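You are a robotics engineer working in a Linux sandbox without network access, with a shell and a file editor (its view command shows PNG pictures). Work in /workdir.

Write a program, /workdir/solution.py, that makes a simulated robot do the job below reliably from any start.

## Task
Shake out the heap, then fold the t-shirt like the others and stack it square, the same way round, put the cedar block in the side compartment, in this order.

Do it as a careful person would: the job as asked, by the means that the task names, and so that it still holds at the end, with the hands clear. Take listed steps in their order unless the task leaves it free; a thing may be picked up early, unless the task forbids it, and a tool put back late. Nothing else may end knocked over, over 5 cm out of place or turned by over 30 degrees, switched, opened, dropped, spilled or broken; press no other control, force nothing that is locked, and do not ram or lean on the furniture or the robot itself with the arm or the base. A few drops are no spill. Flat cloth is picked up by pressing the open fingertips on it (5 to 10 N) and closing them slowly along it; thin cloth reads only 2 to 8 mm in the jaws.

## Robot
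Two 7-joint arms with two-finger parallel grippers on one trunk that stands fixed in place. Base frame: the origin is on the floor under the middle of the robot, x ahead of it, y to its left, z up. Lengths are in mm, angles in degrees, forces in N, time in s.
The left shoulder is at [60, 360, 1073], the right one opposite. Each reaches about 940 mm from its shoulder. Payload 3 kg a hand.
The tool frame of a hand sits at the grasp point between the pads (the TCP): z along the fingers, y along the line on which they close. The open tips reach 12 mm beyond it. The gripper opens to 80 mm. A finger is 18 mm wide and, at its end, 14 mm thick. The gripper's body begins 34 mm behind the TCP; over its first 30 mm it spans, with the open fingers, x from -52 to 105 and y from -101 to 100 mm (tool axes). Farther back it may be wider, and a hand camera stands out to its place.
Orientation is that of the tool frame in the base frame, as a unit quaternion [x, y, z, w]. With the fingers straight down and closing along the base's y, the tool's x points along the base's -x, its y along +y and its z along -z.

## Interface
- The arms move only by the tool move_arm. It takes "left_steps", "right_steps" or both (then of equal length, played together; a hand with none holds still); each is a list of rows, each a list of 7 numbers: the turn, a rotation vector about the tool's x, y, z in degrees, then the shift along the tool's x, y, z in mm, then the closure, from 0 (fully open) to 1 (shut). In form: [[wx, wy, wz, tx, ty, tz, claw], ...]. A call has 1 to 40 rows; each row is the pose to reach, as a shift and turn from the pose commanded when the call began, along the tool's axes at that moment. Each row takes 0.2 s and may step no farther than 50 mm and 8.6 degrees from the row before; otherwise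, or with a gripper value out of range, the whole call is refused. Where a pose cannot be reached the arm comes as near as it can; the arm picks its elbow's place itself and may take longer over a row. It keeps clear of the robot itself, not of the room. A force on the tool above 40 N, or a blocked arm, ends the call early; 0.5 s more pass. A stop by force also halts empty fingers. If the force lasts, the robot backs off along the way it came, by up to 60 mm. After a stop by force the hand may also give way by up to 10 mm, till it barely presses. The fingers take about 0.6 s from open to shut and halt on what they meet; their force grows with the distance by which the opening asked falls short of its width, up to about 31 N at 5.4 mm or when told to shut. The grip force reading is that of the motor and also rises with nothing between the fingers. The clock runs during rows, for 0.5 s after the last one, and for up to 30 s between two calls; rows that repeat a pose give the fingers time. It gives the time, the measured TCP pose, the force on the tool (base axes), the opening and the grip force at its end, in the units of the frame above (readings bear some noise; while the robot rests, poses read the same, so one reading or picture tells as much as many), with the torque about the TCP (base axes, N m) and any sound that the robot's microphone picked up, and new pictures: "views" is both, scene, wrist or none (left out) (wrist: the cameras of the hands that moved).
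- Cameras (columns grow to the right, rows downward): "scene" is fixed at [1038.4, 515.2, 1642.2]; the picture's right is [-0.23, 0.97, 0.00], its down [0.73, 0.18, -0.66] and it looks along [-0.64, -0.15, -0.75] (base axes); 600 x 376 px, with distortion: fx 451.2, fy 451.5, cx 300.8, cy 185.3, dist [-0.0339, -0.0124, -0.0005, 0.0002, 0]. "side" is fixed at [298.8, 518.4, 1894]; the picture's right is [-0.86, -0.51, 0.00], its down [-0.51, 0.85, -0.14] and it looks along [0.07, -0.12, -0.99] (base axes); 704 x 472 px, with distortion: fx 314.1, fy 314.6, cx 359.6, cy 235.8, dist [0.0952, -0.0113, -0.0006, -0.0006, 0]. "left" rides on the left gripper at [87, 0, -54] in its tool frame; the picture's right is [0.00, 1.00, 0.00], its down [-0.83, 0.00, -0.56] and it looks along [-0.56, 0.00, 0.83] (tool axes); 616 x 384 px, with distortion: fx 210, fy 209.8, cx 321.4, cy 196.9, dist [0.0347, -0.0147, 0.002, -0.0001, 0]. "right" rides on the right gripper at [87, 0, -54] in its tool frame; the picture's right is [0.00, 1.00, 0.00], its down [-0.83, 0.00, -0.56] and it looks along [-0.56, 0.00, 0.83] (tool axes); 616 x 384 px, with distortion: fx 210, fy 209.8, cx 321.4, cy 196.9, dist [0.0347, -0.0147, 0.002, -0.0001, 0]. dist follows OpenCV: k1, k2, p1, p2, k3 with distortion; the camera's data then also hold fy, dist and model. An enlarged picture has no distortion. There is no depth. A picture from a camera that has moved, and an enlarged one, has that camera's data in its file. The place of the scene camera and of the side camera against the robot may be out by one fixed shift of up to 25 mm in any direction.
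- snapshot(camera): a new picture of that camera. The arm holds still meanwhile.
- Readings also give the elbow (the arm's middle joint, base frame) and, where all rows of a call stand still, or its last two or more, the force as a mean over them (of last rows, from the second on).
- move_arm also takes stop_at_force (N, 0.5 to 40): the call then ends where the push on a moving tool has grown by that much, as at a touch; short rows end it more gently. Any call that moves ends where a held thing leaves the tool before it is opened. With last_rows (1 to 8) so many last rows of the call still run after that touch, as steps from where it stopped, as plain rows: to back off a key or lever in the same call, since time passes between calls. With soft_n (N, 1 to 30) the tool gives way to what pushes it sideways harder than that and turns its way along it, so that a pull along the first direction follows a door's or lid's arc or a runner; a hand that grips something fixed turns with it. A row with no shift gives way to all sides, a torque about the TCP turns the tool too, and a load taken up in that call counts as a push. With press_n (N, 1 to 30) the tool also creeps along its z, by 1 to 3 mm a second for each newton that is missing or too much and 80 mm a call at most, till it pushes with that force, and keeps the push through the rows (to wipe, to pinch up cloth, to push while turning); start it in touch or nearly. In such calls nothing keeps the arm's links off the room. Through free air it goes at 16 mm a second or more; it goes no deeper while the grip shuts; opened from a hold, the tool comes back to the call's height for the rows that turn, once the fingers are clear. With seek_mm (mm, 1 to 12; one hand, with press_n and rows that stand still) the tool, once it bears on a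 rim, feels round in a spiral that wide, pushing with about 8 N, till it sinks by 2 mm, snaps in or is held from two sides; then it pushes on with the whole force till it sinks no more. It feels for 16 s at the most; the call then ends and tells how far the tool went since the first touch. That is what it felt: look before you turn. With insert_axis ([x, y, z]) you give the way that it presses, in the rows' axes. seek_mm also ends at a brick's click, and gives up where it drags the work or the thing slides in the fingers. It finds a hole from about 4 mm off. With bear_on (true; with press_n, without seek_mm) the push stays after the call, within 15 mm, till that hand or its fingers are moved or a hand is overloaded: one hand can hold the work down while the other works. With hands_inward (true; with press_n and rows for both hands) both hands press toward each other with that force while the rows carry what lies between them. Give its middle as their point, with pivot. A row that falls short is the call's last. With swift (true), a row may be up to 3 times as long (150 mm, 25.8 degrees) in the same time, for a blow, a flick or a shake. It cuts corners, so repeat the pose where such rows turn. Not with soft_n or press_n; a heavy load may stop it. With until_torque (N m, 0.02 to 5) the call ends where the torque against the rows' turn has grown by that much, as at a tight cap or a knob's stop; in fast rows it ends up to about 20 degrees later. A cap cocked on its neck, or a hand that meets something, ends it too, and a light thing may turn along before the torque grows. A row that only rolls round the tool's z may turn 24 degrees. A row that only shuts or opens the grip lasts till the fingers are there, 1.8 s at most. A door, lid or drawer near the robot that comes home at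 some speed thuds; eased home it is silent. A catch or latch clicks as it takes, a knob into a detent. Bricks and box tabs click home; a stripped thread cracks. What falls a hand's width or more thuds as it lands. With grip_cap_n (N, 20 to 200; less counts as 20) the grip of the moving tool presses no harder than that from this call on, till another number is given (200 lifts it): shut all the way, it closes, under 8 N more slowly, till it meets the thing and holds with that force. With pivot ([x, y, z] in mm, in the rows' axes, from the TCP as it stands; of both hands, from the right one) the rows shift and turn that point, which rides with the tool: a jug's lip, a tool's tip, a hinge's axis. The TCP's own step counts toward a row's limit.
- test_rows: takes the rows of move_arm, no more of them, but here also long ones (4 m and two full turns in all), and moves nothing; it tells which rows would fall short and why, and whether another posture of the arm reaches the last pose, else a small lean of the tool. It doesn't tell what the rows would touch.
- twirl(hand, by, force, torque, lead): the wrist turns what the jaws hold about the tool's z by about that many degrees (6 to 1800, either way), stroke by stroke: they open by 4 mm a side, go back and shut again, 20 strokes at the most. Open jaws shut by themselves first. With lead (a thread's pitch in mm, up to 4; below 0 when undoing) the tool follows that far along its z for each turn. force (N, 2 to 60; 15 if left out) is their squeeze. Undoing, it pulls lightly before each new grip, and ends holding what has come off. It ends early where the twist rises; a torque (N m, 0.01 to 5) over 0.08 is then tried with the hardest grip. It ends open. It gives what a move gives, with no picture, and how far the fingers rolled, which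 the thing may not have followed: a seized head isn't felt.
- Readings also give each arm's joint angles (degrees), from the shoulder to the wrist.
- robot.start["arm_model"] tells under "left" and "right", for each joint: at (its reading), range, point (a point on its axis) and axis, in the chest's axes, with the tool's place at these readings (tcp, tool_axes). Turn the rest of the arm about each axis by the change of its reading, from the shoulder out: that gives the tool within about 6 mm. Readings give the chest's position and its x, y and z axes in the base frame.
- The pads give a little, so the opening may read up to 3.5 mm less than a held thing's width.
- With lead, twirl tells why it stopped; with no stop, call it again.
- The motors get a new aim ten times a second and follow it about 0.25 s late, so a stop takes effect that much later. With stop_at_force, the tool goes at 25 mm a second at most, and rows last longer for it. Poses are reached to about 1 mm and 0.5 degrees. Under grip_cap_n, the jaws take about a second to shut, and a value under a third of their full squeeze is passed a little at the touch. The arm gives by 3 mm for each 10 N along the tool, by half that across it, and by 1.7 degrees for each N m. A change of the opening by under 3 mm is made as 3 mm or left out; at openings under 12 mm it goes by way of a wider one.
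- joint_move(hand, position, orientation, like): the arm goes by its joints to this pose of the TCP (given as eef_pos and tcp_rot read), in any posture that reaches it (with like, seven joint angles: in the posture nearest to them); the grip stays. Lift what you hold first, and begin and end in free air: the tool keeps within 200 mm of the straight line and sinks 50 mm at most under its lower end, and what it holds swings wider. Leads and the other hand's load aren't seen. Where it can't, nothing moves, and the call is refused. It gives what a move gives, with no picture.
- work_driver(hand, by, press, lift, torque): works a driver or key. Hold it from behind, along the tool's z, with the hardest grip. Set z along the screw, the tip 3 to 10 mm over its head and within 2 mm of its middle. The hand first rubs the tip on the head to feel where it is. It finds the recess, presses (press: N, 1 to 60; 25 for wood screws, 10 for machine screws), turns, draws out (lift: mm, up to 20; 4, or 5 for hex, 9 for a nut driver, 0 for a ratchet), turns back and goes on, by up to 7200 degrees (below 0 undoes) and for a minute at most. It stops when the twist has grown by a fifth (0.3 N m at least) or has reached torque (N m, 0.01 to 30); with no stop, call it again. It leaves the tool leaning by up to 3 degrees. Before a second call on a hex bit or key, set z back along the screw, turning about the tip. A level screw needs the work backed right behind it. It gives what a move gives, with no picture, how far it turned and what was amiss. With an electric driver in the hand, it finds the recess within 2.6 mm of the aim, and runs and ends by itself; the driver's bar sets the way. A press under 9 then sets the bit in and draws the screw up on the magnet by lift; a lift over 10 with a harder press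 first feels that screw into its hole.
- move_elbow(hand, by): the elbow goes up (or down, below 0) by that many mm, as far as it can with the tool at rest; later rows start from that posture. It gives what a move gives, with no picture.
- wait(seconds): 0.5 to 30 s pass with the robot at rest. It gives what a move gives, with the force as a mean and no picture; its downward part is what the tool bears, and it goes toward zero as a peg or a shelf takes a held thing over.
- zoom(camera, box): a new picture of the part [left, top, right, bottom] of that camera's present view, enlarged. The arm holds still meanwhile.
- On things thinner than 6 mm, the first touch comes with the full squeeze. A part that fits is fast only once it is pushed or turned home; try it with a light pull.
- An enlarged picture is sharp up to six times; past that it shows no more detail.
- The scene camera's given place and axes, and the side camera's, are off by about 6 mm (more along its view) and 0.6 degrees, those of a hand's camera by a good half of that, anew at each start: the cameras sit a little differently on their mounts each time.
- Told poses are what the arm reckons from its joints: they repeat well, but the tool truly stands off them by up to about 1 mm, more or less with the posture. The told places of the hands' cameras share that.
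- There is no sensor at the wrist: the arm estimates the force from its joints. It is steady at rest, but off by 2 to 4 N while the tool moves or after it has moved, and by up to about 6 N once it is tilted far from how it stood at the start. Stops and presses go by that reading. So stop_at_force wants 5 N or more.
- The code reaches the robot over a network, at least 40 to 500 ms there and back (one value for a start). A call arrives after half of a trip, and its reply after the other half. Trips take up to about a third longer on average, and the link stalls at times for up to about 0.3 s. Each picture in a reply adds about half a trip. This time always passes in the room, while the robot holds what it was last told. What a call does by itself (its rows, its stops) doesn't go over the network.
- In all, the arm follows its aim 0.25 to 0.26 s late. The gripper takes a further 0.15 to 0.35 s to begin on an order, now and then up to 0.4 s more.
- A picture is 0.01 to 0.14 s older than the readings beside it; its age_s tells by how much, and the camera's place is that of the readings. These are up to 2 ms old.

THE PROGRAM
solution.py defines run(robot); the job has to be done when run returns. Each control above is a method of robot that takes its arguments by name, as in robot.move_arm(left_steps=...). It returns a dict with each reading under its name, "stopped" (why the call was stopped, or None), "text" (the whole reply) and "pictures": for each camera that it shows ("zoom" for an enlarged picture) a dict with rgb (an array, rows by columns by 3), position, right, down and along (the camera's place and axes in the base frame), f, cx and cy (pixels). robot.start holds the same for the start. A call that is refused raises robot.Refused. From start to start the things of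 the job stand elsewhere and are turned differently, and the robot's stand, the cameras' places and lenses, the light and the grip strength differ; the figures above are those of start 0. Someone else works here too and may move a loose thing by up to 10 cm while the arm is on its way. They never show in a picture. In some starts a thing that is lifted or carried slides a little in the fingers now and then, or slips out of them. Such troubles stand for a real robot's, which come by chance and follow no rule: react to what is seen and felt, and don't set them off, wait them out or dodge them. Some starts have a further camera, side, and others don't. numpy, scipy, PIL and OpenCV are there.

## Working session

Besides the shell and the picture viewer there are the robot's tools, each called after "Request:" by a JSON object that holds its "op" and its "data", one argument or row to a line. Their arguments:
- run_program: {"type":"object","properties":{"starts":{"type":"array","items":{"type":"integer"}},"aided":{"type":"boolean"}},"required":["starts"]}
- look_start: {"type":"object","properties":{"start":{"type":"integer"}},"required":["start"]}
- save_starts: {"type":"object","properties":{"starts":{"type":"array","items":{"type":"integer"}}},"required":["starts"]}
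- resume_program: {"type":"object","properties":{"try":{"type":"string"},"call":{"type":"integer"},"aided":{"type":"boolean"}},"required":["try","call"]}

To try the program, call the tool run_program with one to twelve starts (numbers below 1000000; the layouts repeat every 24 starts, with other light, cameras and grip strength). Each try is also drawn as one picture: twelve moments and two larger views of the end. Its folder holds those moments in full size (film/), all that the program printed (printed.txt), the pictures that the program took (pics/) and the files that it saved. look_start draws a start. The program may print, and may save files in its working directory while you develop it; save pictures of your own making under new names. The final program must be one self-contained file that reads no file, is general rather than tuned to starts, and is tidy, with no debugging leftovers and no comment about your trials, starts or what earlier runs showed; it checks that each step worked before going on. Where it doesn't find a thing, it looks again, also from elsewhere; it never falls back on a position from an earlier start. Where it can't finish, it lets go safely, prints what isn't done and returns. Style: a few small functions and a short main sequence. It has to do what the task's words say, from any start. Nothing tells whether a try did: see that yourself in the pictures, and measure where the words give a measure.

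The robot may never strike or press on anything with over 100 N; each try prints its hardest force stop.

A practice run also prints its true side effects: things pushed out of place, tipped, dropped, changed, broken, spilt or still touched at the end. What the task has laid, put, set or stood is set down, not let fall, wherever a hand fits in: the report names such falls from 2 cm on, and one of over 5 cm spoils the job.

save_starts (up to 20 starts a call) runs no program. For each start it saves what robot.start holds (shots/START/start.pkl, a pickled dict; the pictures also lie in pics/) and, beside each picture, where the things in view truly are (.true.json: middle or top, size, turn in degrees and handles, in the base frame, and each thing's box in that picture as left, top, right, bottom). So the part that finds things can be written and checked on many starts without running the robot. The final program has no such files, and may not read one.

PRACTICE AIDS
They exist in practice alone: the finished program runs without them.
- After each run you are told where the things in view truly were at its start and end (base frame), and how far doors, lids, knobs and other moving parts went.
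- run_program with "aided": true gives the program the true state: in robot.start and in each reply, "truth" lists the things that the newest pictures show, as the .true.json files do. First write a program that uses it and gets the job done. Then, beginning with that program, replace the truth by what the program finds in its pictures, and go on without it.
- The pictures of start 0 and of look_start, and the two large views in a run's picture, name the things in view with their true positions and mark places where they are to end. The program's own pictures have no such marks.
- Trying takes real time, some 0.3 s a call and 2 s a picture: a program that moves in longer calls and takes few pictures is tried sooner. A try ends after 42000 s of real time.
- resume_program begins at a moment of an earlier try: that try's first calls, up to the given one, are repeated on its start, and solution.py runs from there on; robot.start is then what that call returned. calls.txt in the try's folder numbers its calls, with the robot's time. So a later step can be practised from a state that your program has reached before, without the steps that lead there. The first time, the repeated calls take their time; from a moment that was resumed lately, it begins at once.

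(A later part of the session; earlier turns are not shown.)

```bash
cd /workdir && cat dev/job.py | sed -n 1,420p
```

```text
# ---------------------------------------------------------------- the table

class Bench:
    """What is known of the table and the things on it, and the arms that work there.

    `hanger` is the site of a shoulder of the shirt, heading out of the cloth, or None while none is known.
    """

    def __init__(self, arms, nearer):
        self.arms, self.hanger = arms, None
        self.rest = {h: viewing(h, above((640 - nearer, (400 - nearer) * SIDE[h]), 0), 480, 0) for h in HANDS}
        self.lookouts = {"left": pose(self.rest["left"][:3], 85, 5 * way(85)), "right": viewing("right", above((680, 0), 0), 480, 0)}
        self.look_round()
        self.map_table()
        pile = self.patch("red")
        hand = nearest_hand(pile)
        self.rest[hand] = viewing(hand, above(pile, 0), 440)
        self.photograph(self.rest)
        self.map_table()
        pile = self.patch("red")
        picture = arms.photo(hand, above(pile, TRAY_HEIGHT), 260)
        self.home = self.tray = find_tray(picture, pile, range(0, 360, 3))
        pile = find_pile(picture, self.tray)
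        self.pile_spot = (*spot_of(self.tray, pile), wrap(pile[2] - self.tray[2]))
        self.shirt, self.block = self.patch("yellow"), self.likeliest_block()
        self.map_room()
        note("bench", self.home, pile, self.shirt, self.block)

    def photograph(self, poses):
        self.arms.move({h: [q] for h, q in poses.items()}, step=100)
        self.pictures += [self.arms.photo(h) for h in poses]
        self.plans = [Plan(picture, above((500, 100), 0), (700, 1200), 4) for picture in self.pictures]

    def look_round(self):
        """Take new pictures of the whole table from several places."""
        self.pictures = []
        for hand in reversed(HANDS):
            self.withdraw(hand)
        for poses in (self.rest, self.lookouts):
            self.photograph(poses)

    def map_table(self):
        """Work out where the table top lies and where it is bare."""
        self.plan = self.plans[0]
        self.near = np.minimum(*(radius(h, self.plan.xy) for h in HANDS)) < 950
        self.views = np.sum([plan.seen for plan in self.plans], 0)
        votes = np.sum([bare_wood(plan) for plan in self.plans], 0)
        bare = votes > 0
        heap = max((largest(plan.yellow & self.near, 6) for plan in self.plans), key=np.sum)
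        labels, _ = ndimage.label(bare)
        overlap = np.bincount(labels[bare & convex_hull(largest(bare) | heap)], minlength=labels.max() + 1)
        self.bare = bare & ((overlap > 0.2 * np.bincount(labels.ravel())) | (overlap > 1000))[labels]
        agreed = ndimage.binary_opening(self.bare & (votes > self.views / 2), iterations=2)
        self.inland = distance_inside(convex_hull(agreed), self.plan.cell) + 4

    def patch(self, colour):
        """The middle of the largest patch of a colour on the table within reach."""
        patches = [largest(getattr(plan, colour) & self.near & (self.inland > -100), 6) for plan in self.plans]
        patches = [self.plan.xy[p].mean(0) for p in patches if p.sum() > max(0.6 * max(map(np.sum, patches)), 900)]
        if not patches:
            raise Failure(f"no {colour} shirt is to be seen")
        return np.median(patches, 0)

    def likeliest_block(self):
        finds = []
        for picture in self.pictures:
            plan = Plan(picture, above((600, 100), BLOCK[2]), (400, 800), 3.5)
            allowed = (self.depth(plan.xy) > 10) & (norm(plan.xy - picture["position"][:2]) < 550)
            finds.append(find_block(plan, allowed & (outside(self.tray, *TRAY_AREA, plan.xy) > 12), range(0, 180, 10)))
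        note("blocks", *[(round(float(s), 2), site) for s, site in finds])
        return max(finds, key=lambda find: sum(max(s, 0) for s, site in finds if norm(site[:2] - find[1][:2]) < 25) + find[0])[1]

    def map_room(self):
        """Work out how far each place is from the things that stay; the heap and the tray do not count."""
        xy = self.plan.xy
        heap = np.sum([plan.yellow for plan in self.plans], 0) >= np.maximum(self.views, 1) / 2
        heap = ndimage.binary_dilation(largest(heap & (norm(xy - self.shirt) < 250)), iterations=6)
        taken = (self.inland > 12) & ~self.bare & ~heap & (outside(self.home, *TRAY_AREA, xy) > 30)
        taken = ndimage.binary_opening(taken) | (outside(self.block, (-35, 35), (-17, 17), xy) < 4)
        self.clear = distance_inside(~taken, self.plan.cell)

    def depth(self, points):
        """How far points lie inside the table's edge."""
        return self.plan.value(self.inland, points)

    def room(self, points, tray=True):
        """How far points lie from other things; an overlap counts fourfold."""
        room = self.plan.value(self.clear, points)
        for site in (self.home, self.tray) if tray else ():
            room = np.minimum(room, outside(site, *TRAY_AREA, points))
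        return np.minimum(room, 4 * room)

    def leeway(self, hand, points):
        """How far points lie from the other hand's arm at its rest."""
        arm = np.linspace(SHOULDER[OTHER[hand]][:2], self.rest[OTHER[hand]][:2], 7)
        return norm(points[..., None, :] - arm).min(-1)

    def level(self, point):
        """The height of the cloth at a point: on the table or on the pile."""
        return 8 + PILE_HEIGHT * (outside(self.tray, *TRAY_AREA, point[None, :2])[0] < -15)

    def hindrance(self, hand, points, level):
        """By how much points are too far off, too near the table's edge or too near other things to be gripped."""
        shortfalls = radius(hand, points) - 812, 25 - self.depth(points), 45 - self.room(points, tray=level < TRAY_HEIGHT)
        return np.maximum(shortfalls, 0).max(0)

    def check_clear(self, point, level):
        if self.room(point[None], tray=False)[0] < -20 and level < TRAY_HEIGHT:
            raise Failure("something else stands where the shirt seems to be")

    def pile(self, tray):
        return site_at(tray, *self.pile_spot)

    def withdraw(self, hand):
        if not self.arms.holds(hand) and norm(self.arms[hand][:3] - self.rest[hand][:3]) > 20:
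            self.arms.go(hand, self.rest[hand])

    def look(self, point, size, height, hand=None):
        """An enlarged picture of a circle round a point, from above."""
        hand = hand or min(HANDS, key=lambda h: norm(self.rest[h][:2] - point[:2]))
        self.withdraw(OTHER[hand])
        with suppress(Failure):
            self.arms.go(hand, viewing(hand, above(point, height), max(300, 1.7 * size)))
        return self.arms.photo(hand, above(point, height), size)


def nearest_hand(point):
    return min(HANDS, key=lambda h: radius(h, point))


def study_table(arms):
    for nearer in (0, 60):
        with suppress(Failure):
            return Bench(arms, nearer)
    return Bench(arms, 120)


# ---------------------------------------------------------------- choosing where to work

def best_sites(margins, count=1):
    """The sites that keep all of margins(*sites) widest."""
    random = np.random.default_rng(0)
    sites = random.uniform([250, -800, -180], [950, 900, 180], (4000 * count ** 2, count, 3))
    for spread in 0.8 ** np.arange(16):
        narrowest = np.array([m.reshape(len(sites), -1).min(1) for m in margins(*sites.swapaxes(0, 1))])
        order = np.argsort(np.logaddexp.reduce(-narrowest / 12, 0))[:80]
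        best, margin = sites[order[0]], narrowest[:, order[0]]
        sites = np.vstack([sites[order], np.repeat(sites[order], 12, 0) + random.normal(size=(960, count, 3)) * spread * [60, 60, 20]])
    note("site", best.ravel(), np.round(margin).astype(int))
    return best


def reach(hand, points, limit, least=380):
    """How far points lie within a hand's reach, and not too near either shoulder."""
    return np.min([limit - radius(hand, points), radius(hand, points) - least, radius(OTHER[hand], points) - 235], 0)


def apart(left, right):
    """How far each of two hands at these points keeps to its own side of the other's arm."""
    margins = []
    for hand, own, other in (("left", left, right), ("right", right, left)):
        out, offset = unit(own - SHOULDER[hand][:2]), other - own
        margins.append(SIDE[hand] * (offset[..., 0] * out[..., 1] - offset[..., 1] * out[..., 0])
                       + np.maximum((offset * out).sum(-1), 0))
    return np.minimum(*margins)


def plan_trail(bench, holder, taker, run):
    """Where one hand can draw the shirt out, for itself or the other to take the trailing tip."""
    held_up = taker == "left"

    def margins(site):
        tip, end = places(site, [(10, 0), (50, 0)] if held_up else [(50, 0), (140, 0)]), place(site, run)
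        yield from (reach(holder, site[..., :2], 900), reach(holder, end, 900 if held_up else 910), reach(taker, tip, 810))
        yield from (bench.room(places(site, grid((-45, run) if held_up else (0, run + 50), (-70, 70)))), bench.depth(tip) - 50)
        yield bench.depth(end) + 60 if held_up else 2 * (bench.depth(places(site, [(120, 0), (run, 0)])) - 90)
        yield bench.leeway(holder, places(site, [(0, 0), (150, 0)])) - 220
        if holder == "right":
            yield apart(tip[..., 0, :], end) - 120 if held_up else 55 - 70 * way(site[..., 2])[..., 1]
    return best_sites(margins)[0]


def plan_run_up(bench, hand, site):
    """Where a hand can begin to drag the shirt toward a site: as far off and as straight behind it as there is room."""
    def worth(turn, length):
        entry = site_at(site, 0, turn=turn)
        start, lane = place(entry, -length), places(entry, grid((-length, 0), (-50, 50)))
        room = min(bench.room(lane, tray=False).min(), bench.depth(start[None])[0] - 20,
                   reach(hand, start, 900, 280), bench.leeway(hand, start) - 215, 0)
        return room + (length - abs(turn)) / 10
    turn, length = max(product(range(-60, 61, 20), (0, 50, 100, 150)), key=lambda option: worth(*option))
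    note("run-up", turn, length, round(worth(turn, length)))
    return place(site_at(site, 0, turn=turn), -length)


def plan_spread(bench, side, gap, run, cloth, pinches):
    """Where both hands can lay the shirt down along a site, the left one on the given side of it."""
    def margins(site):
        tracks = {h: places(site, [(0, side * SIDE[h] * gap / 2), (run, side * SIDE[h] * gap / 2)]) for h in HANDS}
        yield from (reach(h, tracks[h], np.array([915, 900 if run < 300 else 865])) for h in HANDS)
        yield from (apart(*tracks.values()) - 120, bench.room(places(site, cloth)), bench.depth(places(site, cloth)) + 60)
        for hand, spot in pinches.items():
            yield from (reach(hand, place(site, *spot), 810), bench.depth(place(site, *spot)) - 45)
    return best_sites(margins)[0]


def tray_margins(bench, tray, strip):
    """The margins of a site for the tray: a free way there, firm support, and the pile within reach of both hands."""
    points = places(tray, grid(*TRAY_AREA))
    for share in (0, 0.25, 0.5, 0.75):
        on_its_way = points + share * (places(bench.home, grid(*TRAY_AREA)) - points)
        yield np.minimum(bench.room(on_its_way, tray=False), 2 * outside(strip, *STRIP_AREA, on_its_way))
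    yield 2 * outside(tray, *TRAY_AREA, places(strip, grid(*STRIP_AREA)))
    yield from (3 * (bench.depth(tray[..., :2]) - 68), 3 * (70 - abs(wrap(tray[..., 2] - bench.home[2]))))
    yield reach(nearest_hand(bench.home), place(tray, TRAY_WALL), 780, 255)
    laying = {h: places(bench.pile(tray), [(ahead, SIDE[h] * LIFT_GAP / 2) for ahead in LAYING]) for h in HANDS}
    yield from (reach(h, laying[h], np.array([925, 900]), 315) for h in HANDS)
    yield apart(*laying.values()) - 30


def plan_strip(bench):
    """Where to fold the strip, so that the tray can come near enough to take it."""
    def margins(strip, tray):
        points = places(strip, grid(*STRIP_AREA))
        yield from (bench.room(points), (bench.depth(points) + 110) / 2.5)
        yield 2 * (bench.depth(places(strip, [(-20, -70), (-20, 70), (200, -55), (200, 55)])) - 25)
        folding = {h: places(strip, [(16 + 195 * SIDE[h], aside) for aside in (85, -110)]) for h in HANDS}
        lifting = {h: place(strip, 0, 103 * SIDE[h]) for h in HANDS}
        for h in HANDS:
            yield from (reach(h, folding[h], np.array([870, 922]), 330), 1.5 * reach(h, lifting[h], 795))
        yield from (apart(*folding.values()) - 90, apart(*lifting.values()) - 80)
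        yield from tray_margins(bench, tray, strip)
    return best_sites(margins, 2)[0]


# ---------------------------------------------------------------- handling cloth

def pinch(arms, poses, thickness=1.5, elbow_out=0):
    """Press the open fingertips on cloth and close them along it; once more, wider, if they catch less than a thickness."""
    for hand, q in poses.items():
        arms.go(hand, shifted(q, -130 * rotation(q)[:, 2]), elbow_out)
    for push, least in ((8, thickness), (10, 0.6)):
        arms.move({h: [q] for h, q in poses.items()}, step=35)
        if any(arms[h][2] > q[2] + 7 for h, q in poses.items()):
            raise Failure("a finger came down on something hard")
        shares = [0, *np.linspace(0, 1, round(11 - 10 * min(q[6] for q in poses.values()))), 1]
        if arms.play({h: [shifted(arms[h], (*way(q[3]) * 0.6 * (row % 2), 0), np.interp(share, (0, 1), (q[6], SHUT)))
                          for row, share in enumerate(shares)] for h, q in poses.items()}, press_n=push):
            arms.grip(poses, SHUT)
        poses = {h: shifted(q, claw=max(q[6] - 0.12, OPEN)) for h, q in poses.items() if not arms.holds(h, least)}
        if not poses:
            return
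        arms.grip(poses, float(min(q[6] for q in poses.values())))
    raise Failure("the fingers caught no cloth")


def check_hold(arms, hands):
    if not all(arms.holds(h) for h in hands):
        raise Failure("the shirt slipped from the fingers")


def shake(arms, hands):
    arms.move({h: [shifted(arms[h], (0, 0, -90 * low)) for low in (1, 1, 0, 0) * 2] for h in hands}, step=100)
    check_hold(arms, hands)


def held_line(arms):
    """The middle between the hands, the heading from the right one to the left one, and their distance."""
    left, right = arms["left"][:3], arms["right"][:3]
    return (left + right)[:2] / 2, heading(left - right), norm(left - right)


def carry(arms, stops, across, gap, floor=0, tilt=0, **options):
    """Move both hands through (middle, height) stops, a gap apart along the heading `across`."""
    here, now, _ = held_line(arms)
    turn = wrap(across - now)
    height = (arms["left"][2] + arms["right"][2]) / 2 - TABLE
    shares = np.linspace(0, 1, int(abs(turn) / 20) + 2)[1:]
    stops = ([(here + s * (stops[0][0] - here), height + s * (stops[0][1] - height), s * turn) for s in shares]
             + [(middle, height, turn) for middle, height in stops[1:]])
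    goals = {h: [] for h in HANDS}
    for middle, height, turned in stops:
        outward = {h: SIDE[h] * way(now + turned) for h in HANDS}
        for _ in range(3):
            points = {h: above(middle + outward[h] * gap / 2, height) for h in HANDS}
            poses = {h: reaching(h, points[h], arms[h][3] + turned, floor, -tilt * outward[h]) for h in HANDS}
            middle = middle + sum(poses[h][:2] - points[h][:2] for h in HANDS)
        for h in HANDS:
            goals[h].append(poses[h])
    arms.move(goals, **options)
    check_hold(arms, HANDS)


def hang_out(arms, middle, across, height, shortest, longest):
    """Raise what both hands hold, bring it over a place, pull it taut and shake it. Returns its taut length."""
    here, now, gap = held_line(arms)
    gap, length = min(gap, longest - 40) - 10, 0
    carry(arms, [(here, height)], now, gap)
    carry(arms, [(middle, height)], across, gap)
    for _ in range(4):
        carry(arms, [(middle, height)], across, longest, stop_at_force=6)
        before, length = length, held_line(arms)[2]
        note("taut", round(gap), round(length))
        carry(arms, [(middle, height)], across, length - 10)
        if not before + 8 < length < shortest:
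            break
    shake(arms, HANDS)
    return length


def lay_down(arms, site, hang, low):
    """Lay what hangs between both hands down along a site, its lower edge first."""
    _, across, gap = held_line(arms)
    carry(arms, [(site[:2], hang + 10)] + [(site[:2], hang)] * 2 + [(place(site, hang - low), low)], across, gap - 5, step=35)


def trail(bench, hand, taker, hang, stops, twist=None):
    """Lift the shirt with one hand, shake it, and drag it from a height through (ahead, height) stops.

    Its lowest tip trails behind. `twist` is the hand's yaw against the drag. Returns the site that the stops count from.
    """
    arms, run = bench.arms, stops[-1][0]
    site = plan_trail(bench, hand, taker, run)
    start, yaw = plan_run_up(bench, hand, site), azimuth(hand, site)
    if twist is not None:
        yaw += wrap(site[2] + twist - yaw + 45 * SIDE[hand]) - 45 * SIDE[hand]
    bench.withdraw(OTHER[hand])
    arms.move({hand: [reaching(hand, above(arms[hand], 570), arms[hand][3])]})
    shake(arms, [hand])
    arms.move({hand: [reaching(hand, above(start, height), yaw) for height in (565, hang, hang)]})
    bench.shirt = place(site, 0.7 * run)
    arms.move({hand: [reaching(hand, above(place(site, ahead), height), yaw) for ahead, height in stops]}, step=40)
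    check_hold(arms, [hand])
    return site


def put_down(bench, hand, hang=470):
    """Shake the shirt with the hand that holds it, drag it straight and let go. Returns the site of its lowest tip."""
    site = trail(bench, hand, "right", hang, [(150, hang - 80), (350, max(hang - 215, 30)), (350, 30)])
    bench.arms.let_go([hand])
    return site_at(site, 120, turn=180)


def take_edge(bench, hand, site, lane=200, from_neck=0):
    """Pinch the shirt just inside its foremost point in a lane along a site; farther in if that catches nothing.

    With `from_neck`, the lane runs that far to the left of the neck, if the collar shows.
    """
    level = bench.level(site)
    for size in (32, 55):
        cloth = Cloth(bench.look(site, 200, level, hand), above(site, level), 300)
        bench.shirt = cloth.points.mean(0)
        ahead, aside = spots_of(site, cloth.outline)
        if from_neck:
            with suppress(Failure):
                aside -= spot_of(site, cloth.neck(place(site, -15, -from_neck)))[1] + from_neck
        edge = cloth.outline[np.argmax(ahead - 2 * np.maximum(abs(aside) - lane, 0) - 3 * bench.hindrance(hand, cloth.outline, level))]
        point = cloth.inside(edge, size)
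        note("tip", hand, point, size, bench.hindrance(hand, edge[None], level))
        bench.check_clear(point, level)
        out = azimuth(hand, point)
        closing = 90 + (out if size < 40 else heading(edge - point))
        with suppress(Failure):
            return pinch(bench.arms, {hand: gripping(hand, above(point, level + 16), closing, out)})
    raise Failure("the edge of the shirt could not be picked up")


def hand_for(point):
    return "right" if radius("right", point) < 800 else nearest_hand(point)


def locate_shirt(bench):
    """The points that the shirt covers, seen from above it."""
    for _ in range(4):
        level, before = bench.level(bench.shirt) + 17, bench.shirt
        try:
            points = Cloth(bench.look(before, 300, level, hand_for(before)), above(before, level), 420).points
        except Failure:
            bench.look_round()
            bench.shirt = bench.patch("yellow")
            continue
        bench.shirt = points.mean(0)
        if norm(before - bench.shirt) < 150:
            return points
    raise Failure("the shirt does not stay where it is seen")


def grab_heap(bench):
    """Take hold of the shirt by its middle. Returns the hand, and how far the shirt will hang down from it."""
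    arms, points = bench.arms, locate_shirt(bench)
    hand, level = hand_for(bench.shirt), bench.level(bench.shirt)
    point = points[np.argmin(norm(points - bench.shirt) + 5 * bench.hindrance(hand, points, level))]
    bench.check_clear(point, level)
    out = azimuth(hand, point)
    q = shifted(gripping(hand, above(point, level + 34), out + 90, out), claw=OPEN)
    bench.withdraw(OTHER[hand])
    arms.go(hand, shifted(q, (0, 0, 100)))
    arms.move({hand: [shifted(q, (0, 0, 40))]})
    arms.move({hand: [q]}, stop_at_force=8)
    arms.grip([hand], SHUT)
    if not arms.holds(hand, 1.5):
        arms.grip([hand], PINCH)
        pinch(arms, {hand: arms[hand]})
    return hand, min(norm(points - point).max() + 95 + 2 * norm(point - bench.shirt), 470)


# ---------------------------------------------------------------- the tray

def locate_tray(bench):
    """Look where the tray stands. Returns the picture."""
    picture = bench.look(bench.tray, 250, TRAY_HEIGHT, nearest_hand(bench.home))
    bench.tray = find_tray(picture, bench.tray, bench.tray[2] + np.arange(-45, 46, 3))
    return picture


def tray_is_at(bench, site, slack=15):
    return norm(bench.tray[:2] - site[:2]) < slack and abs(wrap(bench.tray[2] - site[2])) < slack / 3
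```

```bash
cd /workdir && cat dev/job.py | sed -n 421,800p
```

```text
def push_tray(bench, goal):
    """Take the tray by the outer wall of its side compartment and slide it toward a site."""
    arms, hand, tray = bench.arms, nearest_hand(bench.home), bench.tray
    turn = wrap(goal[2] - tray[2])
    walls = [above(place(site, TRAY_WALL), 21) for site in (tray, goal)]
    start = gripping(hand, walls[0], tray[2], azimuth(hand, walls[0]) - 45 * SIDE[hand] - turn / 2, twist=0)
    end = gripping(hand, walls[1], goal[2], start[3] + turn, twist=0)
    for q, site in ((start, tray), (end, goal)):
        q[4:6] -= 12 * way(site[2])
    arms.go(hand, shifted(start, (0, 0, 110)))
    arms.move({hand: [shifted(start, (0, 0, 25))]})
    if not arms.move({hand: [start]}, stop_at_force=10):
        arms.grip([hand], SHUT)
    if arms.holds(hand):
        with suppress(Failure):
            arms.move({hand: [shifted(end, claw=SHUT)]}, step=25)
        bench.tray = goal + (arms[hand] - end)[[0, 1, 3]]
    arms.let_go([hand])


def slide_tray(bench, goal):
    """Bring the tray to a site. Returns the picture that shows it there."""
    for tries_left in (3, 2, 1, 0):
        picture = locate_tray(bench)
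        if tray_is_at(bench, goal):
            return picture
        if tries_left:
            push_tray(bench, goal)
    raise Failure("the tray does not go where it is pushed")


def fetch_pile(bench, fold):
    """Slide the tray to where both hands reach the pile from the strip. Returns the pile's site."""
    locate_tray(bench)
    if not tray_is_at(bench, bench.home, 30):
        bench.home = bench.tray
    picture = slide_tray(bench, best_sites(lambda tray: tray_margins(bench, tray, fold))[0])
    return find_pile(picture, bench.tray)


# ---------------------------------------------------------------- the shirt

def take_corner(bench):
    """Take a hem corner with the right hand: the lowest tip, when the shirt hangs by its middle or by a shoulder."""
    hanger, bench.hanger = bench.hanger, None
    if bench.arms.holds("left"):
        corner = put_down(bench, "left")
    elif hanger is None:
        corner = put_down(bench, *grab_heap(bench))
    else:
        take_edge(bench, hand_for(hanger), hanger, lane=8)
        corner = put_down(bench, hand_for(hanger))
    take_edge(bench, "right", corner)


def stretch_diagonal(bench, site):
    """With a hem corner in the right hand, take the far sleeve with the left one and pull the shirt taut over a site.

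    The shirt is turned so that its sleeve trails. If it comes out a little short, the sleeve lay tucked under, and it
    is trailed the other way about. If that does not help, the left hand keeps the shirt for the next try.
    """
    arms, middle, across = bench.arms, place(site, 100), site[2] + 90
    twist = arms["right"][3] - heading(bench.shirt - arms["right"][:2])
    for turn, shortest in ((60, SLEEVE_SPAN), (240, DIAGONAL)):
        lane = trail(bench, "right", "left", 475, [(60, 460), (330, 210)], twist + turn)
        take_edge(bench, "left", site_at(lane, 50, turn=180))
        length = hang_out(arms, middle, across, 430, SLEEVE_SPAN, 510)
        if length > DIAGONAL:
            return
        carry(arms, [(middle, 520)], across, 300)
        if length <= shortest:
            arms.grip(["right"], OPEN)
            raise Failure("the hands did not get opposite corners")
        arms.grip(["left"], OPEN)


def lay_flat(bench):
    """Shake the shirt out and lay it flat: from a hem corner by way of the far sleeve to the near shoulder."""
    arms = bench.arms
    if not arms.holds("right"):
        take_corner(bench)
    bench.hanger = None
    site = plan_spread(bench, 1, 480, 200, grid((10, 120), (-110, 90)) + grid((120, 210), (-230, 220)), {"left": (40, 20)})
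    stretch_diagonal(bench, site)
    lay_down(arms, site, 325, 125)
    arms.let_go(["left"])
    take_edge(bench, "left", site_at(site, 80, 20, 180), lane=8, from_neck=100)
    site = plan_spread(bench, -1, 385, 323, grid((25, 325), (-205, 200)) + grid((-15, 25), (-190, -50)),
                       {"left": (260, -190), "right": (265, 165)})
    hang_out(arms, place(site, 160), site[2] - 90, 470, 365, 430)
    lay_down(arms, site, 345, 22)
    arms.let_go(HANDS)
    bench.shirt = place(site, 170)


def inspect_flat(bench):
    """Check that the shirt lies flat, front up. Returns the ends of the line along which its near side is to fold."""
    picture = bench.look(bench.shirt, 300, 6, "left")
    cloth = Cloth(picture, above(bench.shirt, 6), 400)
    fit, site = find_flat_shirt(picture, above(bench.shirt, 6))
    note("flat", round(fit, 2), site)
    bench.hanger = site_at(site, 165, -145)
    if fit < 0.77:
        raise Failure("the shirt does not lie flat")
    neck = cloth.neck(place(site, 205))
    neck[2] = site[2] + wrap(neck[2] - site[2]) / 2
    front_up = front_band(bench.arms.photo("left", above(place(neck, -30), 6), 110), neck) > 0.027
    bench.hanger = site_at(neck, -40, -145 if front_up else 145)
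    if not front_up or abs(wrap(site[2] - 80)) > 52:
        raise Failure("the shirt lies the wrong way round")
    ahead, aside = spots_of(site, cloth.outline)
    far_corner = cloth.outline[np.argmax(-aside - 1.3 * ahead)]
    seam, hem = cloth.outline[spots_of(neck, cloth.outline)[1] > 0], cloth.outline[(ahead < -150) & (aside > 0)]
    if not len(hem) or norm(far_corner - place(site, -200, -145)) > 50:
        raise Failure("the hem does not lie flat")
    top = seam[np.argmin(abs(norm(seam - neck[:2]) - 9 - STRIP_WIDTH / 2))]
    bottom = hem[np.argmin(abs(norm(hem - far_corner) - 139 - STRIP_WIDTH / 2) + 3 * np.maximum(42 - bench.depth(hem), 0))]
    note("neck", neck, far_corner, round(norm(bottom - far_corner)), spot_of(site, bottom), bench.depth(bottom[None]))
    return {"left": cloth.inside(top, 32), "right": cloth.inside(bottom, 32) + 30 * way(site[2])}


def fold_sides(bench, ends, strip):
    """Lift the flat shirt along a line beside the collar, and lay it down with both sides folded under."""
    arms, along = bench.arms, heading(ends["left"] - ends["right"])
    turn = wrap(strip[2] - along)
    poses = {h: gripping(h, above(ends[h], 24), along + 90, azimuth(h, ends[h]) - 45 * SIDE[h] - turn / 2) for h in HANDS}
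    pinch(arms, {**poses, "right": shifted(poses["right"], claw=BROAD)}, thickness=2.85)
    bench.hanger = None
    length = hang_out(arms, place(strip, 16), strip[2], 440, 368, 405)
    stops = [(315 - 1.5 * STRIP_WIDTH, 345)] * 3 + [(-20 - STRIP_WIDTH / 2, STRIP_WIDTH + 10), (STRIP_WIDTH / 2 - 5, 20)]
    carry(arms, [(place(strip, 16, aside), height) for aside, height in stops], strip[2], length - 15, step=30)
    arms.let_go(HANDS)
    bench.shirt, bench.hanger = strip[:2], site_at(strip, 186, -55, -45)


def inspect_strip(bench, strip):
    """Check that the strip is even, with the collar in its middle. Returns the site of its last fold."""
    cloth = Cloth(bench.look(place(strip, 25), 250, 12), above(strip, 12), 330)
    site = oblong(cloth.points[spots_of(strip, cloth.points)[0] > -45], strip[2])
    neck = cloth.neck(place(site, spots_of(site, cloth.points)[0].max()))
    fold = site_at(np.array([*neck[:2], site[2]]), -FOLD_LINE)
    fold = site_at(fold, 0, cloth.edges(fold, [0]).mean())
    fold[2] += wrap(heading(neck[:2] - fold[:2]) - site[2]) / 2
    note("strip", fold, "neck", spot_of(fold, neck), round(wrap(neck[2] - fold[2])), np.round(cloth.edges(fold, range(-150, 200, 50)).T).astype(int).tolist())
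    edges = cloth.edges(fold, range(0, 151, 50))
    if abs(abs(edges) - STRIP_WIDTH / 2).max() > 18 or np.ptp(edges, axis=1).max() > 188 or abs(spot_of(fold, neck)[1]) > 18:
        raise Failure("the sides are not folded evenly")
    return fold


def fold_onto_pile(bench, fold, pile):
    """Lift the strip by its middle, all layers together, and lay it on the pile with the hem half underneath."""
    arms, top = bench.arms, PILE_HEIGHT + FOLD_LINE
    fold, across = site_at(fold, 0, turn=LIFT_SKEW), pile[2] + 90 + LIFT_SKEW
    pinch(arms, {h: shifted(gripping(h, above(place(fold, 0, SIDE[h] * LIFT_GAP / 2), 30), fold[2], fold[2] - 90 * SIDE[h],
                                     10, range(LIFT_TILT, 24, 3)), claw=WIDE) for h in HANDS}, thickness=4, elbow_out=30)
    bench.hanger = None
    here, now, gap = held_line(arms)
    first, last = (place(pile, ahead, -4) for ahead in LAYING)
    carry(arms, [(here, 100)], now, gap + 3, tilt=LIFT_TILT, step=25)
    carry(arms, [(here, top + 30)], now, gap + 3, tilt=LIFT_TILT, step=30)
    carry(arms, [(first, top + 25)] * 3, across, gap + 3, tilt=LIFT_TILT, step=30)
    carry(arms, [(first, top + 5)] * 2 + [(last, PILE_HEIGHT + 30)], across, gap + 3, TRAY_HEIGHT, LIFT_TILT, step=25)
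    arms.let_go(HANDS)
    bench.shirt = pile[:2]


def inspect_stack(bench, pile):
    """Check the folded shirt's size and edges against the pile's, and that its collar shows in the middle."""
    level = PILE_HEIGHT + 14
    cloth = Cloth(bench.look(pile, 190, level), above(pile, level), 260)
    low, high = np.percentile(spots_of(pile, cloth.points), (0, 100), 1)
    misfit = np.abs([high - low - FOLDED_SIZE, high - FOLDED_SIZE / 2, low + FOLDED_SIZE / 2]).max()
    bulge = abs(np.median(cloth.edges(pile, range(-90, 91, 15)), 0) - (low[1], high[1])).max()
    note("stack", low, high, high - low, "misfit", round(misfit), "bulge", round(bulge), np.round(cloth.edges(pile, range(-90, 91, 45)).T).astype(int).tolist())
    collar = spot_of(pile, cloth.neck(place(pile, FOLDED_SIZE[0] / 2)))[1]
    note("collar", round(collar))
    if misfit > 24 or bulge > 18 or abs(collar) > 22:
        raise Failure("the folded shirt does not sit square on the pile")


def tidy_up(bench, keep_hold=False):
    """Free the hands and put the tray back. One hand may keep its hold on the shirt for the next try."""
    arms, tray_out = bench.arms, not tray_is_at(bench, bench.home)
    holder = next((h for h in reversed(HANDS) if arms.holds(h) and arms[h][2] > TABLE + 90), None)
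    for hand in HANDS:
        if hand != holder and arms.claw[hand] != OPEN:
            arms.let_go([hand])
    if holder and (tray_out or not keep_hold):
        put_down(bench, holder)
    if tray_out:
        stacked = bench.level(bench.shirt) > PILE_HEIGHT
        slide_tray(bench, bench.home)
        if stacked:
            bench.shirt, bench.hanger = bench.pile(bench.tray)[:2], site_at(bench.pile(bench.tray), 70, -55, -45)


def stack_shirt(bench):
    """Shake out, fold and stack the shirt, and begin again from how it lies whenever a check fails."""
    strip = plan_strip(bench)
    for tries_left in reversed(range(14)):
        try:
            tidy_up(bench, keep_hold=True)
            lay_flat(bench)
            fold_sides(bench, inspect_flat(bench), strip)
            fold = inspect_strip(bench, strip)
            pile = fetch_pile(bench, fold)
            fold_onto_pile(bench, fold, pile)
            return inspect_stack(bench, pile)
        except Failure as failure:
            note("AGAIN", failure, traceback.format_exc().splitlines()[-6:-1:2])
            if not tries_left or bench.arms.reply["time"] > PATIENCE_S:
                raise
            print(f"Beginning the shirt again: {failure}.")


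# ---------------------------------------------------------------- the block

def locate_block(bench, hand, height, yaw=None):
    """The block's site from one look at where it was."""
    near = above(bench.block, BLOCK[2])
    bench.arms.go(hand, viewing(hand, near, height, yaw))
    plan = Plan(bench.arms.photo(hand, near, 0.5 * height), near, 0.6 * height, 1.5)
    score, site = find_block(plan, bench.depth(plan.xy) > 0, range(0, 180, 3))
    note("block", round(score, 2), site)
    if score < 0.3:
        raise Failure("the block is not where it was")
    return site


def block_poses(hand, block, goal, floor):
    """Poses that take the block by its ends and set it down, leaning alike: away from the right of the goal site."""
    for tilt in (-18, 18):
        with suppress(Failure):
            yaw = goal[2] + 90 * np.sign(tilt)
            end = gripping(hand, above(goal, floor + 17), goal[2], yaw, 0, [tilt])
            start = gripping(hand, above(block, 19), block[2], end[3], 0, [tilt])
            if abs(wrap(end[3] - yaw)) < 1:
                return shifted(start, claw=OPEN), shifted(end, claw=SHUT)
    raise Failure("the block is out of reach")


def move_block(bench, hand, goal, floor):
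    """Carry the block to a site. Two looks from opposite sides cancel the camera's error."""
    arms = bench.arms
    yaw = block_poses(hand, bench.block, goal, floor)[0][3]
    opposite = min(yaw - 180, yaw + 180, key=lambda y: abs(feasible_yaw(hand, bench.block, y) - y))
    first, second = (locate_block(bench, hand, 210, y) for y in (opposite, yaw))
    if norm(first[:2] - second[:2]) > 20:
        raise Failure("the block has moved")
    bench.block = second + np.array([*(first - second)[:2], wrap(first[2] - second[2], 180)]) / 2
    start, end = block_poses(hand, bench.block, goal, floor)
    arms.move({hand: [shifted(start, (0, 0, 70)), shifted(start, (0, 0, 20))]})
    if arms.move({hand: [start]}, stop_at_force=7):
        raise Failure("a finger came down on the block")
    arms.grip([hand], SHUT)
    if abs(arms.opening(hand) - BLOCK[0]) > 5:
        raise Failure("the block is not between the fingers")
    arms.move({hand: [shifted(start, (0, 0, 42), SHUT), shifted(end, (0, 0, 44 - floor)), shifted(end, (0, 0, 28))]})
    arms.move({hand: [end]}, stop_at_force=6)
    if arms[hand][2] > end[2] + 9:
        raise Failure("the block met something on its way down")


def block_route(bench):
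    """The hand, goal and floor height for the block's next move: into the compartment, or else nearer to it."""
    goal = min((site_at(bench.tray, COMPARTMENT + 3, aside, 90) for aside in (-60, 60)), key=lambda site: norm(site[:2]))
    for hand in sorted(HANDS, key=lambda h: radius(h, goal)):
        with suppress(Failure):
            block_poses(hand, bench.block, goal, TRAY_FLOOR)
            return hand, goal, TRAY_FLOOR
    goal = best_sites(lambda site: [bench.room(site[..., :2]) - 60, bench.depth(site[..., :2]) - 50,
                                    *(reach(h, site[..., :2], 760) for h in HANDS)])[0]
    hand = nearest_hand(bench.block)
    return hand, np.array([*goal[:2], azimuth(hand, goal) + 90]), 0


def stow_block(bench):
    """Move the block until a look shows it in the side compartment."""
    arms, play = bench.arms, 10
    for _ in range(14):
        hand, goal, floor = block_route(bench)
        bench.withdraw(OTHER[hand])
        before = bench.block
        try:
            bench.block = locate_block(bench, hand, 320)
        except Failure:
            bench.look_round()
            bench.block = bench.likeliest_block()
            continue
        if (abs(spot_of(bench.tray, bench.block) - (COMPARTMENT, 0)) < (play, 115)).all():
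            return
        if norm(bench.block[:2] - before[:2]) < 30:
            try:
                move_block(bench, hand, goal, floor)
                play = 18
            except Failure as failure:
                print(f"Beginning the block again: {failure}.")
                play = 10
            if arms.claw[hand] == SHUT:
                bench.block = np.array([*arms[hand][:2], arms[hand][3] + 90])
            arms.grip([hand], OPEN)
    raise Failure("it would not go in")


# ---------------------------------------------------------------- the job

def clear_hands(bench):
    bench.arms.grip(HANDS, OPEN)
    for hand in HANDS:
        bench.withdraw(hand)


def run(robot):
    try:
        bench = study_table(Arms(robot))
    except Exception as failure:
        print(f"Nothing is done: {failure}.")
        return
    for step, undone in ((stack_shirt, "The t-shirt is not folded and stacked neatly"),
                         (tidy_up, "The tray is not back in its place"),
                         (stow_block, "The cedar block is not in the side compartment"),
                         (clear_hands, "The hands are not clear")):
        try:
            step(bench)
        except Exception as failure:
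            note("END", traceback.format_exc()[-500:])
            print(f"{undone}: {failure}.")
```

```bash
cd /workdir && cat dev/see.py; cat dev/dbg.py
```

```text
# ---------------------------------------------------------------- seeing

def project(picture, points):
    """Pixel places of points in a picture; far outside it for those behind the camera."""
    ray = np.asarray(points, float) - picture["position"]
    depth = np.maximum(ray @ picture["along"], 1e-3)
    x, y = ray @ picture["right"] / depth, ray @ picture["down"] / depth
    k1, k2, p1, p2 = picture.get("dist", (0, 0, 0, 0))[:4]
    r = np.minimum(x * x + y * y, 3.2)
    gain = 1 + k1 * r + k2 * r * r
    x, y = x * gain + 2 * p1 * x * y + p2 * (r + 2 * x * x), y * gain + p1 * (r + 2 * y * y) + 2 * p2 * x * y
    return np.stack([picture["cx"] + picture["f"] * x, picture["cy"] + picture.get("fy", picture["f"]) * y], -1)


class Plan:
    """A picture seen square from above, on a level plane: columns run along x, rows along y."""

    def __init__(self, picture, centre, half_size, cell=2.0):
        counts = np.int32(np.ones(2) * half_size / cell)
        self.cell = cell
        self.xy = centre[:2] + cell * np.stack(np.meshgrid(*(np.arange(-n, n + 1) for n in counts)), -1)
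        pixels = project(picture, np.dstack([self.xy, np.full(self.xy.shape[:2], centre[2])])).astype(np.float32)
        self.seen = ((pixels > 1) & (pixels < np.array(picture["rgb"].shape[1::-1]) - 2)).all(-1)
        self.rgb = np.float32(cv2.remap(picture["rgb"], pixels, None, cv2.INTER_LINEAR, borderMode=cv2.BORDER_REPLICATE))
        red, green, blue = np.moveaxis(cv2.GaussianBlur(self.rgb, (0, 0), 0.8) + 6, -1, 0)
        self.tint = np.log(green * green / (red * blue))
        self.yellow = self.seen & (self.tint > 0.28) & (red >= green) & (red > 40)
        self.red = self.seen & (self.tint < -0.25) & (red > 1.45 * green)
        self.wood = (self.seen & (abs(self.tint - 0.04) < 0.22) & (red > 55) & (green > 1.02 * blue)
                     & (red > 1.08 * green) & (red < 2 * green))

    def shade(self, scale):
        """Brightness against the surroundings within so many mm."""
        log = np.log(self.rgb.mean(-1) + 6)
        return np.clip(log - cv2.GaussianBlur(log, (0, 0), scale / self.cell), -0.2, 0.2) * self.seen

    def edges(self):
        """How sharply the colour changes, as a share of itself in a mm."""
        log = cv2.GaussianBlur(np.log(self.rgb + 12), (0, 0), 0.7)
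        return np.hypot(*np.gradient(log, axis=(0, 1))).max(-1) / self.cell

    def value(self, image, points):
        cells = (points - self.xy[0, 0]) / self.cell
        return ndimage.map_coordinates(image, [cells[..., 1], cells[..., 0]], order=1, mode="nearest")

    def mean(self, image, pattern, reach, angle):
        """The mean of an image round each cell, weighed by pattern(ahead, leftward), which reaches so many mm."""
        cells = int(reach / self.cell)
        offsets = np.stack(np.meshgrid(*[np.arange(-cells, cells + 1) * self.cell] * 2), -1)
        weights = np.float32(pattern(offsets @ way(angle), offsets @ way(angle + 90)))
        return cv2.filter2D(np.float32(image), -1, weights / np.abs(weights).sum(), borderType=cv2.BORDER_CONSTANT)

    def match(self, score, angles, allowed):
        """The highest of the images score(angle) on the allowed cells, and its site."""
        best = (-np.inf, np.zeros(3))
        for angle in angles:
            scores = np.where(allowed, score(angle), -np.inf)
            at = np.unravel_index(np.argmax(scores), scores.shape)
            if scores[at] > best[0]:
                best = (scores[at], np.array([*self.xy[at], angle]))
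        return best


def largest(mask, trim=1):
    """The largest patch of a mask, without specks."""
    labels, _ = ndimage.label(ndimage.binary_opening(mask, iterations=trim))
    return labels == 1 + np.argmax(np.bincount(labels.ravel(), minlength=2)[1:])


def convex_hull(mask):
    if not mask.any():
        raise Failure("the table is not to be seen")
    return cv2.fillConvexPoly(np.zeros(mask.shape, np.uint8), cv2.convexHull(cv2.findNonZero(np.uint8(mask))), 1) > 0


def bare_wood(plan):
    """Where a picture shows bare table top: smooth wood that is brighter and warmer than the floor."""
    red, wood = plan.rgb[..., 0], plan.wood & (plan.edges() < 0.017)
    if wood.any():
        wood = ndimage.binary_opening(wood & (red > 0.6 * np.percentile(red[wood], 80)), iterations=2)
    labels, _ = ndimage.label(wood)
    size = np.bincount(labels.ravel())
    warmth = np.bincount(labels.ravel(), (wood * (red - plan.rgb[..., 2])).ravel()) / size
    return wood & (warmth > 0.62 * warmth[size > 2000].max())[labels]


def distance_inside(mask, cell):
    return (ndimage.distance_transform_edt(mask) - ndimage.distance_transform_edt(~mask)) * cell


def oblong(points, angle):
    """The site of the smallest rectangle round points, along the side that is nearest to a heading."""
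    middle, _, turn = cv2.minAreaRect(np.float32(points))
    return np.array([*middle, angle + wrap(turn - angle, 90)])


def stripe(distance, width):
    """Weights for a stripe against its two sides."""
    return (1 - (distance / width) ** 2) * np.exp(-(distance / width) ** 2 / 2)


def collar_pattern(ahead, aside):
    """The darker, ribbed band of the front neckline, about the middle of the neck."""
    slope = 104 * aside / 56 ** 2
    return -stripe((ahead + 50 - 52 * (aside / 56) ** 2) / np.hypot(1, slope), 7) * (ahead < -14)


def shirt_pattern(ahead, aside):
    """The body of a flat shirt, collar ahead, against its surroundings; the sleeves may lie anyhow."""
    top = 205 - 0.27 * abs(abs(aside) - 57)
    out = np.max([abs(aside) - 150, -200 - ahead, ahead - top], 0)
    sleeve = (abs(aside) > 150) & (ahead > 35) & (ahead < top)
    return np.where(out < 0, 1, np.where(sleeve, 0.1, -1.5 * (out < 45)))


def tray_pattern(ahead, aside):
    """The tray's bright rim and the wall of its side compartment, which lies ahead."""
    return (stripe(np.maximum(abs(ahead), abs(aside)) - TRAY_WALL, 4)
            + stripe(ahead - 2 * COMPARTMENT + TRAY_WALL, 4) * (abs(aside) < 135))


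class Cloth:
    """The shirt as a picture shows it round a place."""

    def __init__(self, picture, centre, size):
        self.plan = plan = Plan(picture, centre, size, 1.5)
        self.mask = ndimage.binary_fill_holes(largest(plan.yellow, 3))
        if self.mask.sum() < 5500:
            raise Failure("the shirt is not where it was")
        edge = max(cv2.findContours(np.uint8(self.mask), cv2.RETR_EXTERNAL, cv2.CHAIN_APPROX_NONE)[0], key=len)[:, 0]
        self.points, self.outline = plan.xy[self.mask], plan.xy[edge[:, 1], edge[:, 0]]

    def inside(self, point, size=28):
        """A place for the fingers just inside a point of the outline."""
        return self.points[norm(self.points - point) < size].mean(0)

    def neck(self, near):
        """The site between the two peaks of the collar, heading out of the notch that they flank."""
        hull, sites = np.sort(cv2.convexHull(np.float32(self.outline), returnPoints=False).ravel()), []
        for first, last in zip(hull, np.roll(hull, -1)):
            bay = np.roll(self.outline, -first, 0)[:(last - first) % len(self.outline) + 1]
            site = np.array([*(bay[0] + bay[-1]) / 2, heading(bay[-1] - bay[0]) + 90])
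            if 65 < norm(bay[-1] - bay[0]) < 140 and spots_of(site, bay)[0].min() < -6 and norm(site[:2] - near) < 75:
                sites.append(site)
        if not sites:
            raise Failure("the collar does not show")
        return min(sites, key=lambda site: norm(site[:2] - near))

    def edges(self, site, stations):
        """How far to the right and left the shirt reaches at some distances ahead of a site."""
        ahead, aside = spots_of(site, self.points)
        bands = [aside[abs(ahead - station) < 8] for station in stations]
        return np.array([np.percentile(band, (1, 99)) if len(band) else (0, 0) for band in bands])


def front_band(picture, neck):
    """How plainly the deep, dark neckline of a shirt's front shows behind the neck."""
    plan = Plan(picture, above(neck, 6), 120, 1.5)
    log = np.log(plan.rgb.mean(-1) + 6)
    dark = cv2.GaussianBlur(log, (0, 0), 2.7) - cv2.GaussianBlur(log, (0, 0), 0.8)
    arc = way(np.arange(-60, 61, 3))
    scores = [max(np.median(plan.value(dark, places(neck, arc * (-depth, width) + (0, shift))))
               for width in (40, 45, 50, 55) for shift in (-6, 0, 6)) for depth in range(42, 74, 2)]
    note("band", np.int32(1000 * np.array(scores)))
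    return max(scores)


def find_collar(picture, near, angles, colour="yellow"):
    """How plainly a front neckline shows near a point, and its site."""
    plan = Plan(picture, near, 130, 1.5)
    image = plan.shade(15) * ndimage.binary_erosion(ndimage.binary_closing(getattr(plan, colour), iterations=3), iterations=4)
    return plan.match(lambda a: plan.mean(image, collar_pattern, 80, a), angles, norm(plan.xy - near[:2]) < 40)


def find_flat_shirt(picture, near):
    """How well a flat shirt fits what lies round a point, from -1 to 1, and its site."""
    plan = Plan(picture, near, 420, 5)
    image = np.where(largest(plan.yellow), 1, -1)
    return plan.match(lambda a: plan.mean(image, shirt_pattern, 320, a), range(0, 360, 3), norm(plan.xy - near[:2]) < 120)


def find_tray(picture, near, angles):
    """The tray's site, heading for its side compartment."""
    plan = Plan(picture, above(near, TRAY_HEIGHT), 340)
    image = plan.shade(12)
    for _ in range(2):
        score, site = plan.match(lambda a: plan.mean(image, tray_pattern, 230, a), angles, norm(plan.xy - near[:2]) < 150)
        angles = site[2] + np.arange(-2, 2.1, 0.5)
    note("tray", round(score, 3), site)
    if score < 0.04:
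        raise Failure("the tray is not where it was")
    return site


def find_pile(picture, tray):
    """The site of the pile's top shirt, heading for its collar."""
    plan = Plan(picture, above(tray, PILE_HEIGHT - 6), 240, 1.5)
    points = plan.xy[largest(plan.red, 3)]
    if len(points) < 9000:
        raise Failure("the pile is not on the tray")
    ends = [oblong(points, tray[2] + turn) for turn in (90, -90)]
    return max(ends, key=lambda end: find_collar(picture, above(place(end, 92), PILE_HEIGHT - 6), [end[2]], "red")[0])


def find_block(plan, allowed, angles):
    """How much like the block the likest thing is, and its site: a reddish, wooden oblong with an edge all round."""
    edge, redness = np.minimum(plan.edges() * 25, 1), np.clip(-plan.tint, -0.2, 0.15)

    def score(angle):
        def mean(image, zone):
            return plan.mean(image, lambda a, b: zone(a, b, np.maximum(abs(a) - BLOCK[0] / 2, abs(b) - BLOCK[1] / 2)), 55, angle)
        sides = [mean(edge, lambda a, b, out: np.exp(-(out / 2.5) ** 2) * (norm(np.dstack([(a - x) / 30, (b - y) / 14])) < 1))
                 for x, y in ((45, 0), (-45, 0), (0, 17), (0, -17))]
        return ((np.min(sides, 0) + np.mean(sides, 0)) / 2 - 2 * mean(edge + ~plan.wood, lambda a, b, out: out < -6)
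                + 3 * (mean(redness, lambda a, b, out: out < -3) - mean(redness, lambda a, b, out: abs(out - 9) < 5)))
    return plan.match(score, angles, allowed & (ndimage.distance_transform_edt(plan.wood) * plan.cell > 9))


# ---------------------------------------------------------------- development aids
import os, pickle, time, traceback
np.set_printoptions(precision=1, suppress=True, linewidth=200)
LOG = open('log.txt', 'a')
def note(*a):
    LOG.write(' '.join(str(x) for x in a).replace('np.float32','').replace('np.float64','').replace('array','') + '\n'); LOG.flush()
try: START = int(os.getcwd().split('start')[-1].split('_')[0])
except ValueError: START = -1
FILM = True
class Spy:
    def __init__(s, robot):
        s.r = robot; s.start = robot.start; s.Refused = robot.Refused; s.n = 0; s.truth = {}; s.t0 = time.time()
    def __getattr__(s, name):
        def call(**k):
            s.n += 1
            rows = k.get('left_steps') or k.get('right_steps') or []
            if name == 'move_arm' and FILM and len(rows) > 2 and 'press_n' not in k and any(k.get(h + '_steps', [[0]])[0][-1] == 1 for h in HANDS): k['views'] = 'scene'
            r = getattr(s.r, name)(**k)
            for t in r.get('truth') or []: s.truth[t['name']] = t
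            if r.get('pictures'):
                if 'views' not in k: pickle.dump({k2: v for k2, v in r.items()}, open(f'{s.n:03d}_{k.get("camera", "m")}{"z" if name == "zoom" else ""}.pkl', 'wb'))
                t = next((t for t in r.get('truth') or [] if t['name'] == 'yellow t-shirt'), None)
                note(f'  #{s.n} {name} {k.get("camera")}', *([np.int32(t['own_corners']).tolist(), np.int32(t['neck']), t['lies_open'], t['top_z']] if t else []))
            if 'left_eef_pos' in r:
                rows = len(k.get('left_steps') or k.get('right_steps') or [])
                note(f'  #{s.n} t={r["time"]} ({time.time() - s.t0:.0f}) {rows or name}', *[f'{h[0].upper()}{np.round(r[h + "_eef_pos"]).astype(int)} F{np.round(r[h + "_ft_force"]).astype(int)} o{r[h + "_opening"]} j{np.round(r[h + "_joint angles"]).astype(int)}' for h in HANDS if h + '_steps' in k or k.get('hand') == h], (r['stopped'] or '')[:110], *[l[:160] for l in r['text'].splitlines() if 'short' in l or 'thud' in l or 'sound' in l])
            return r
        return call
```

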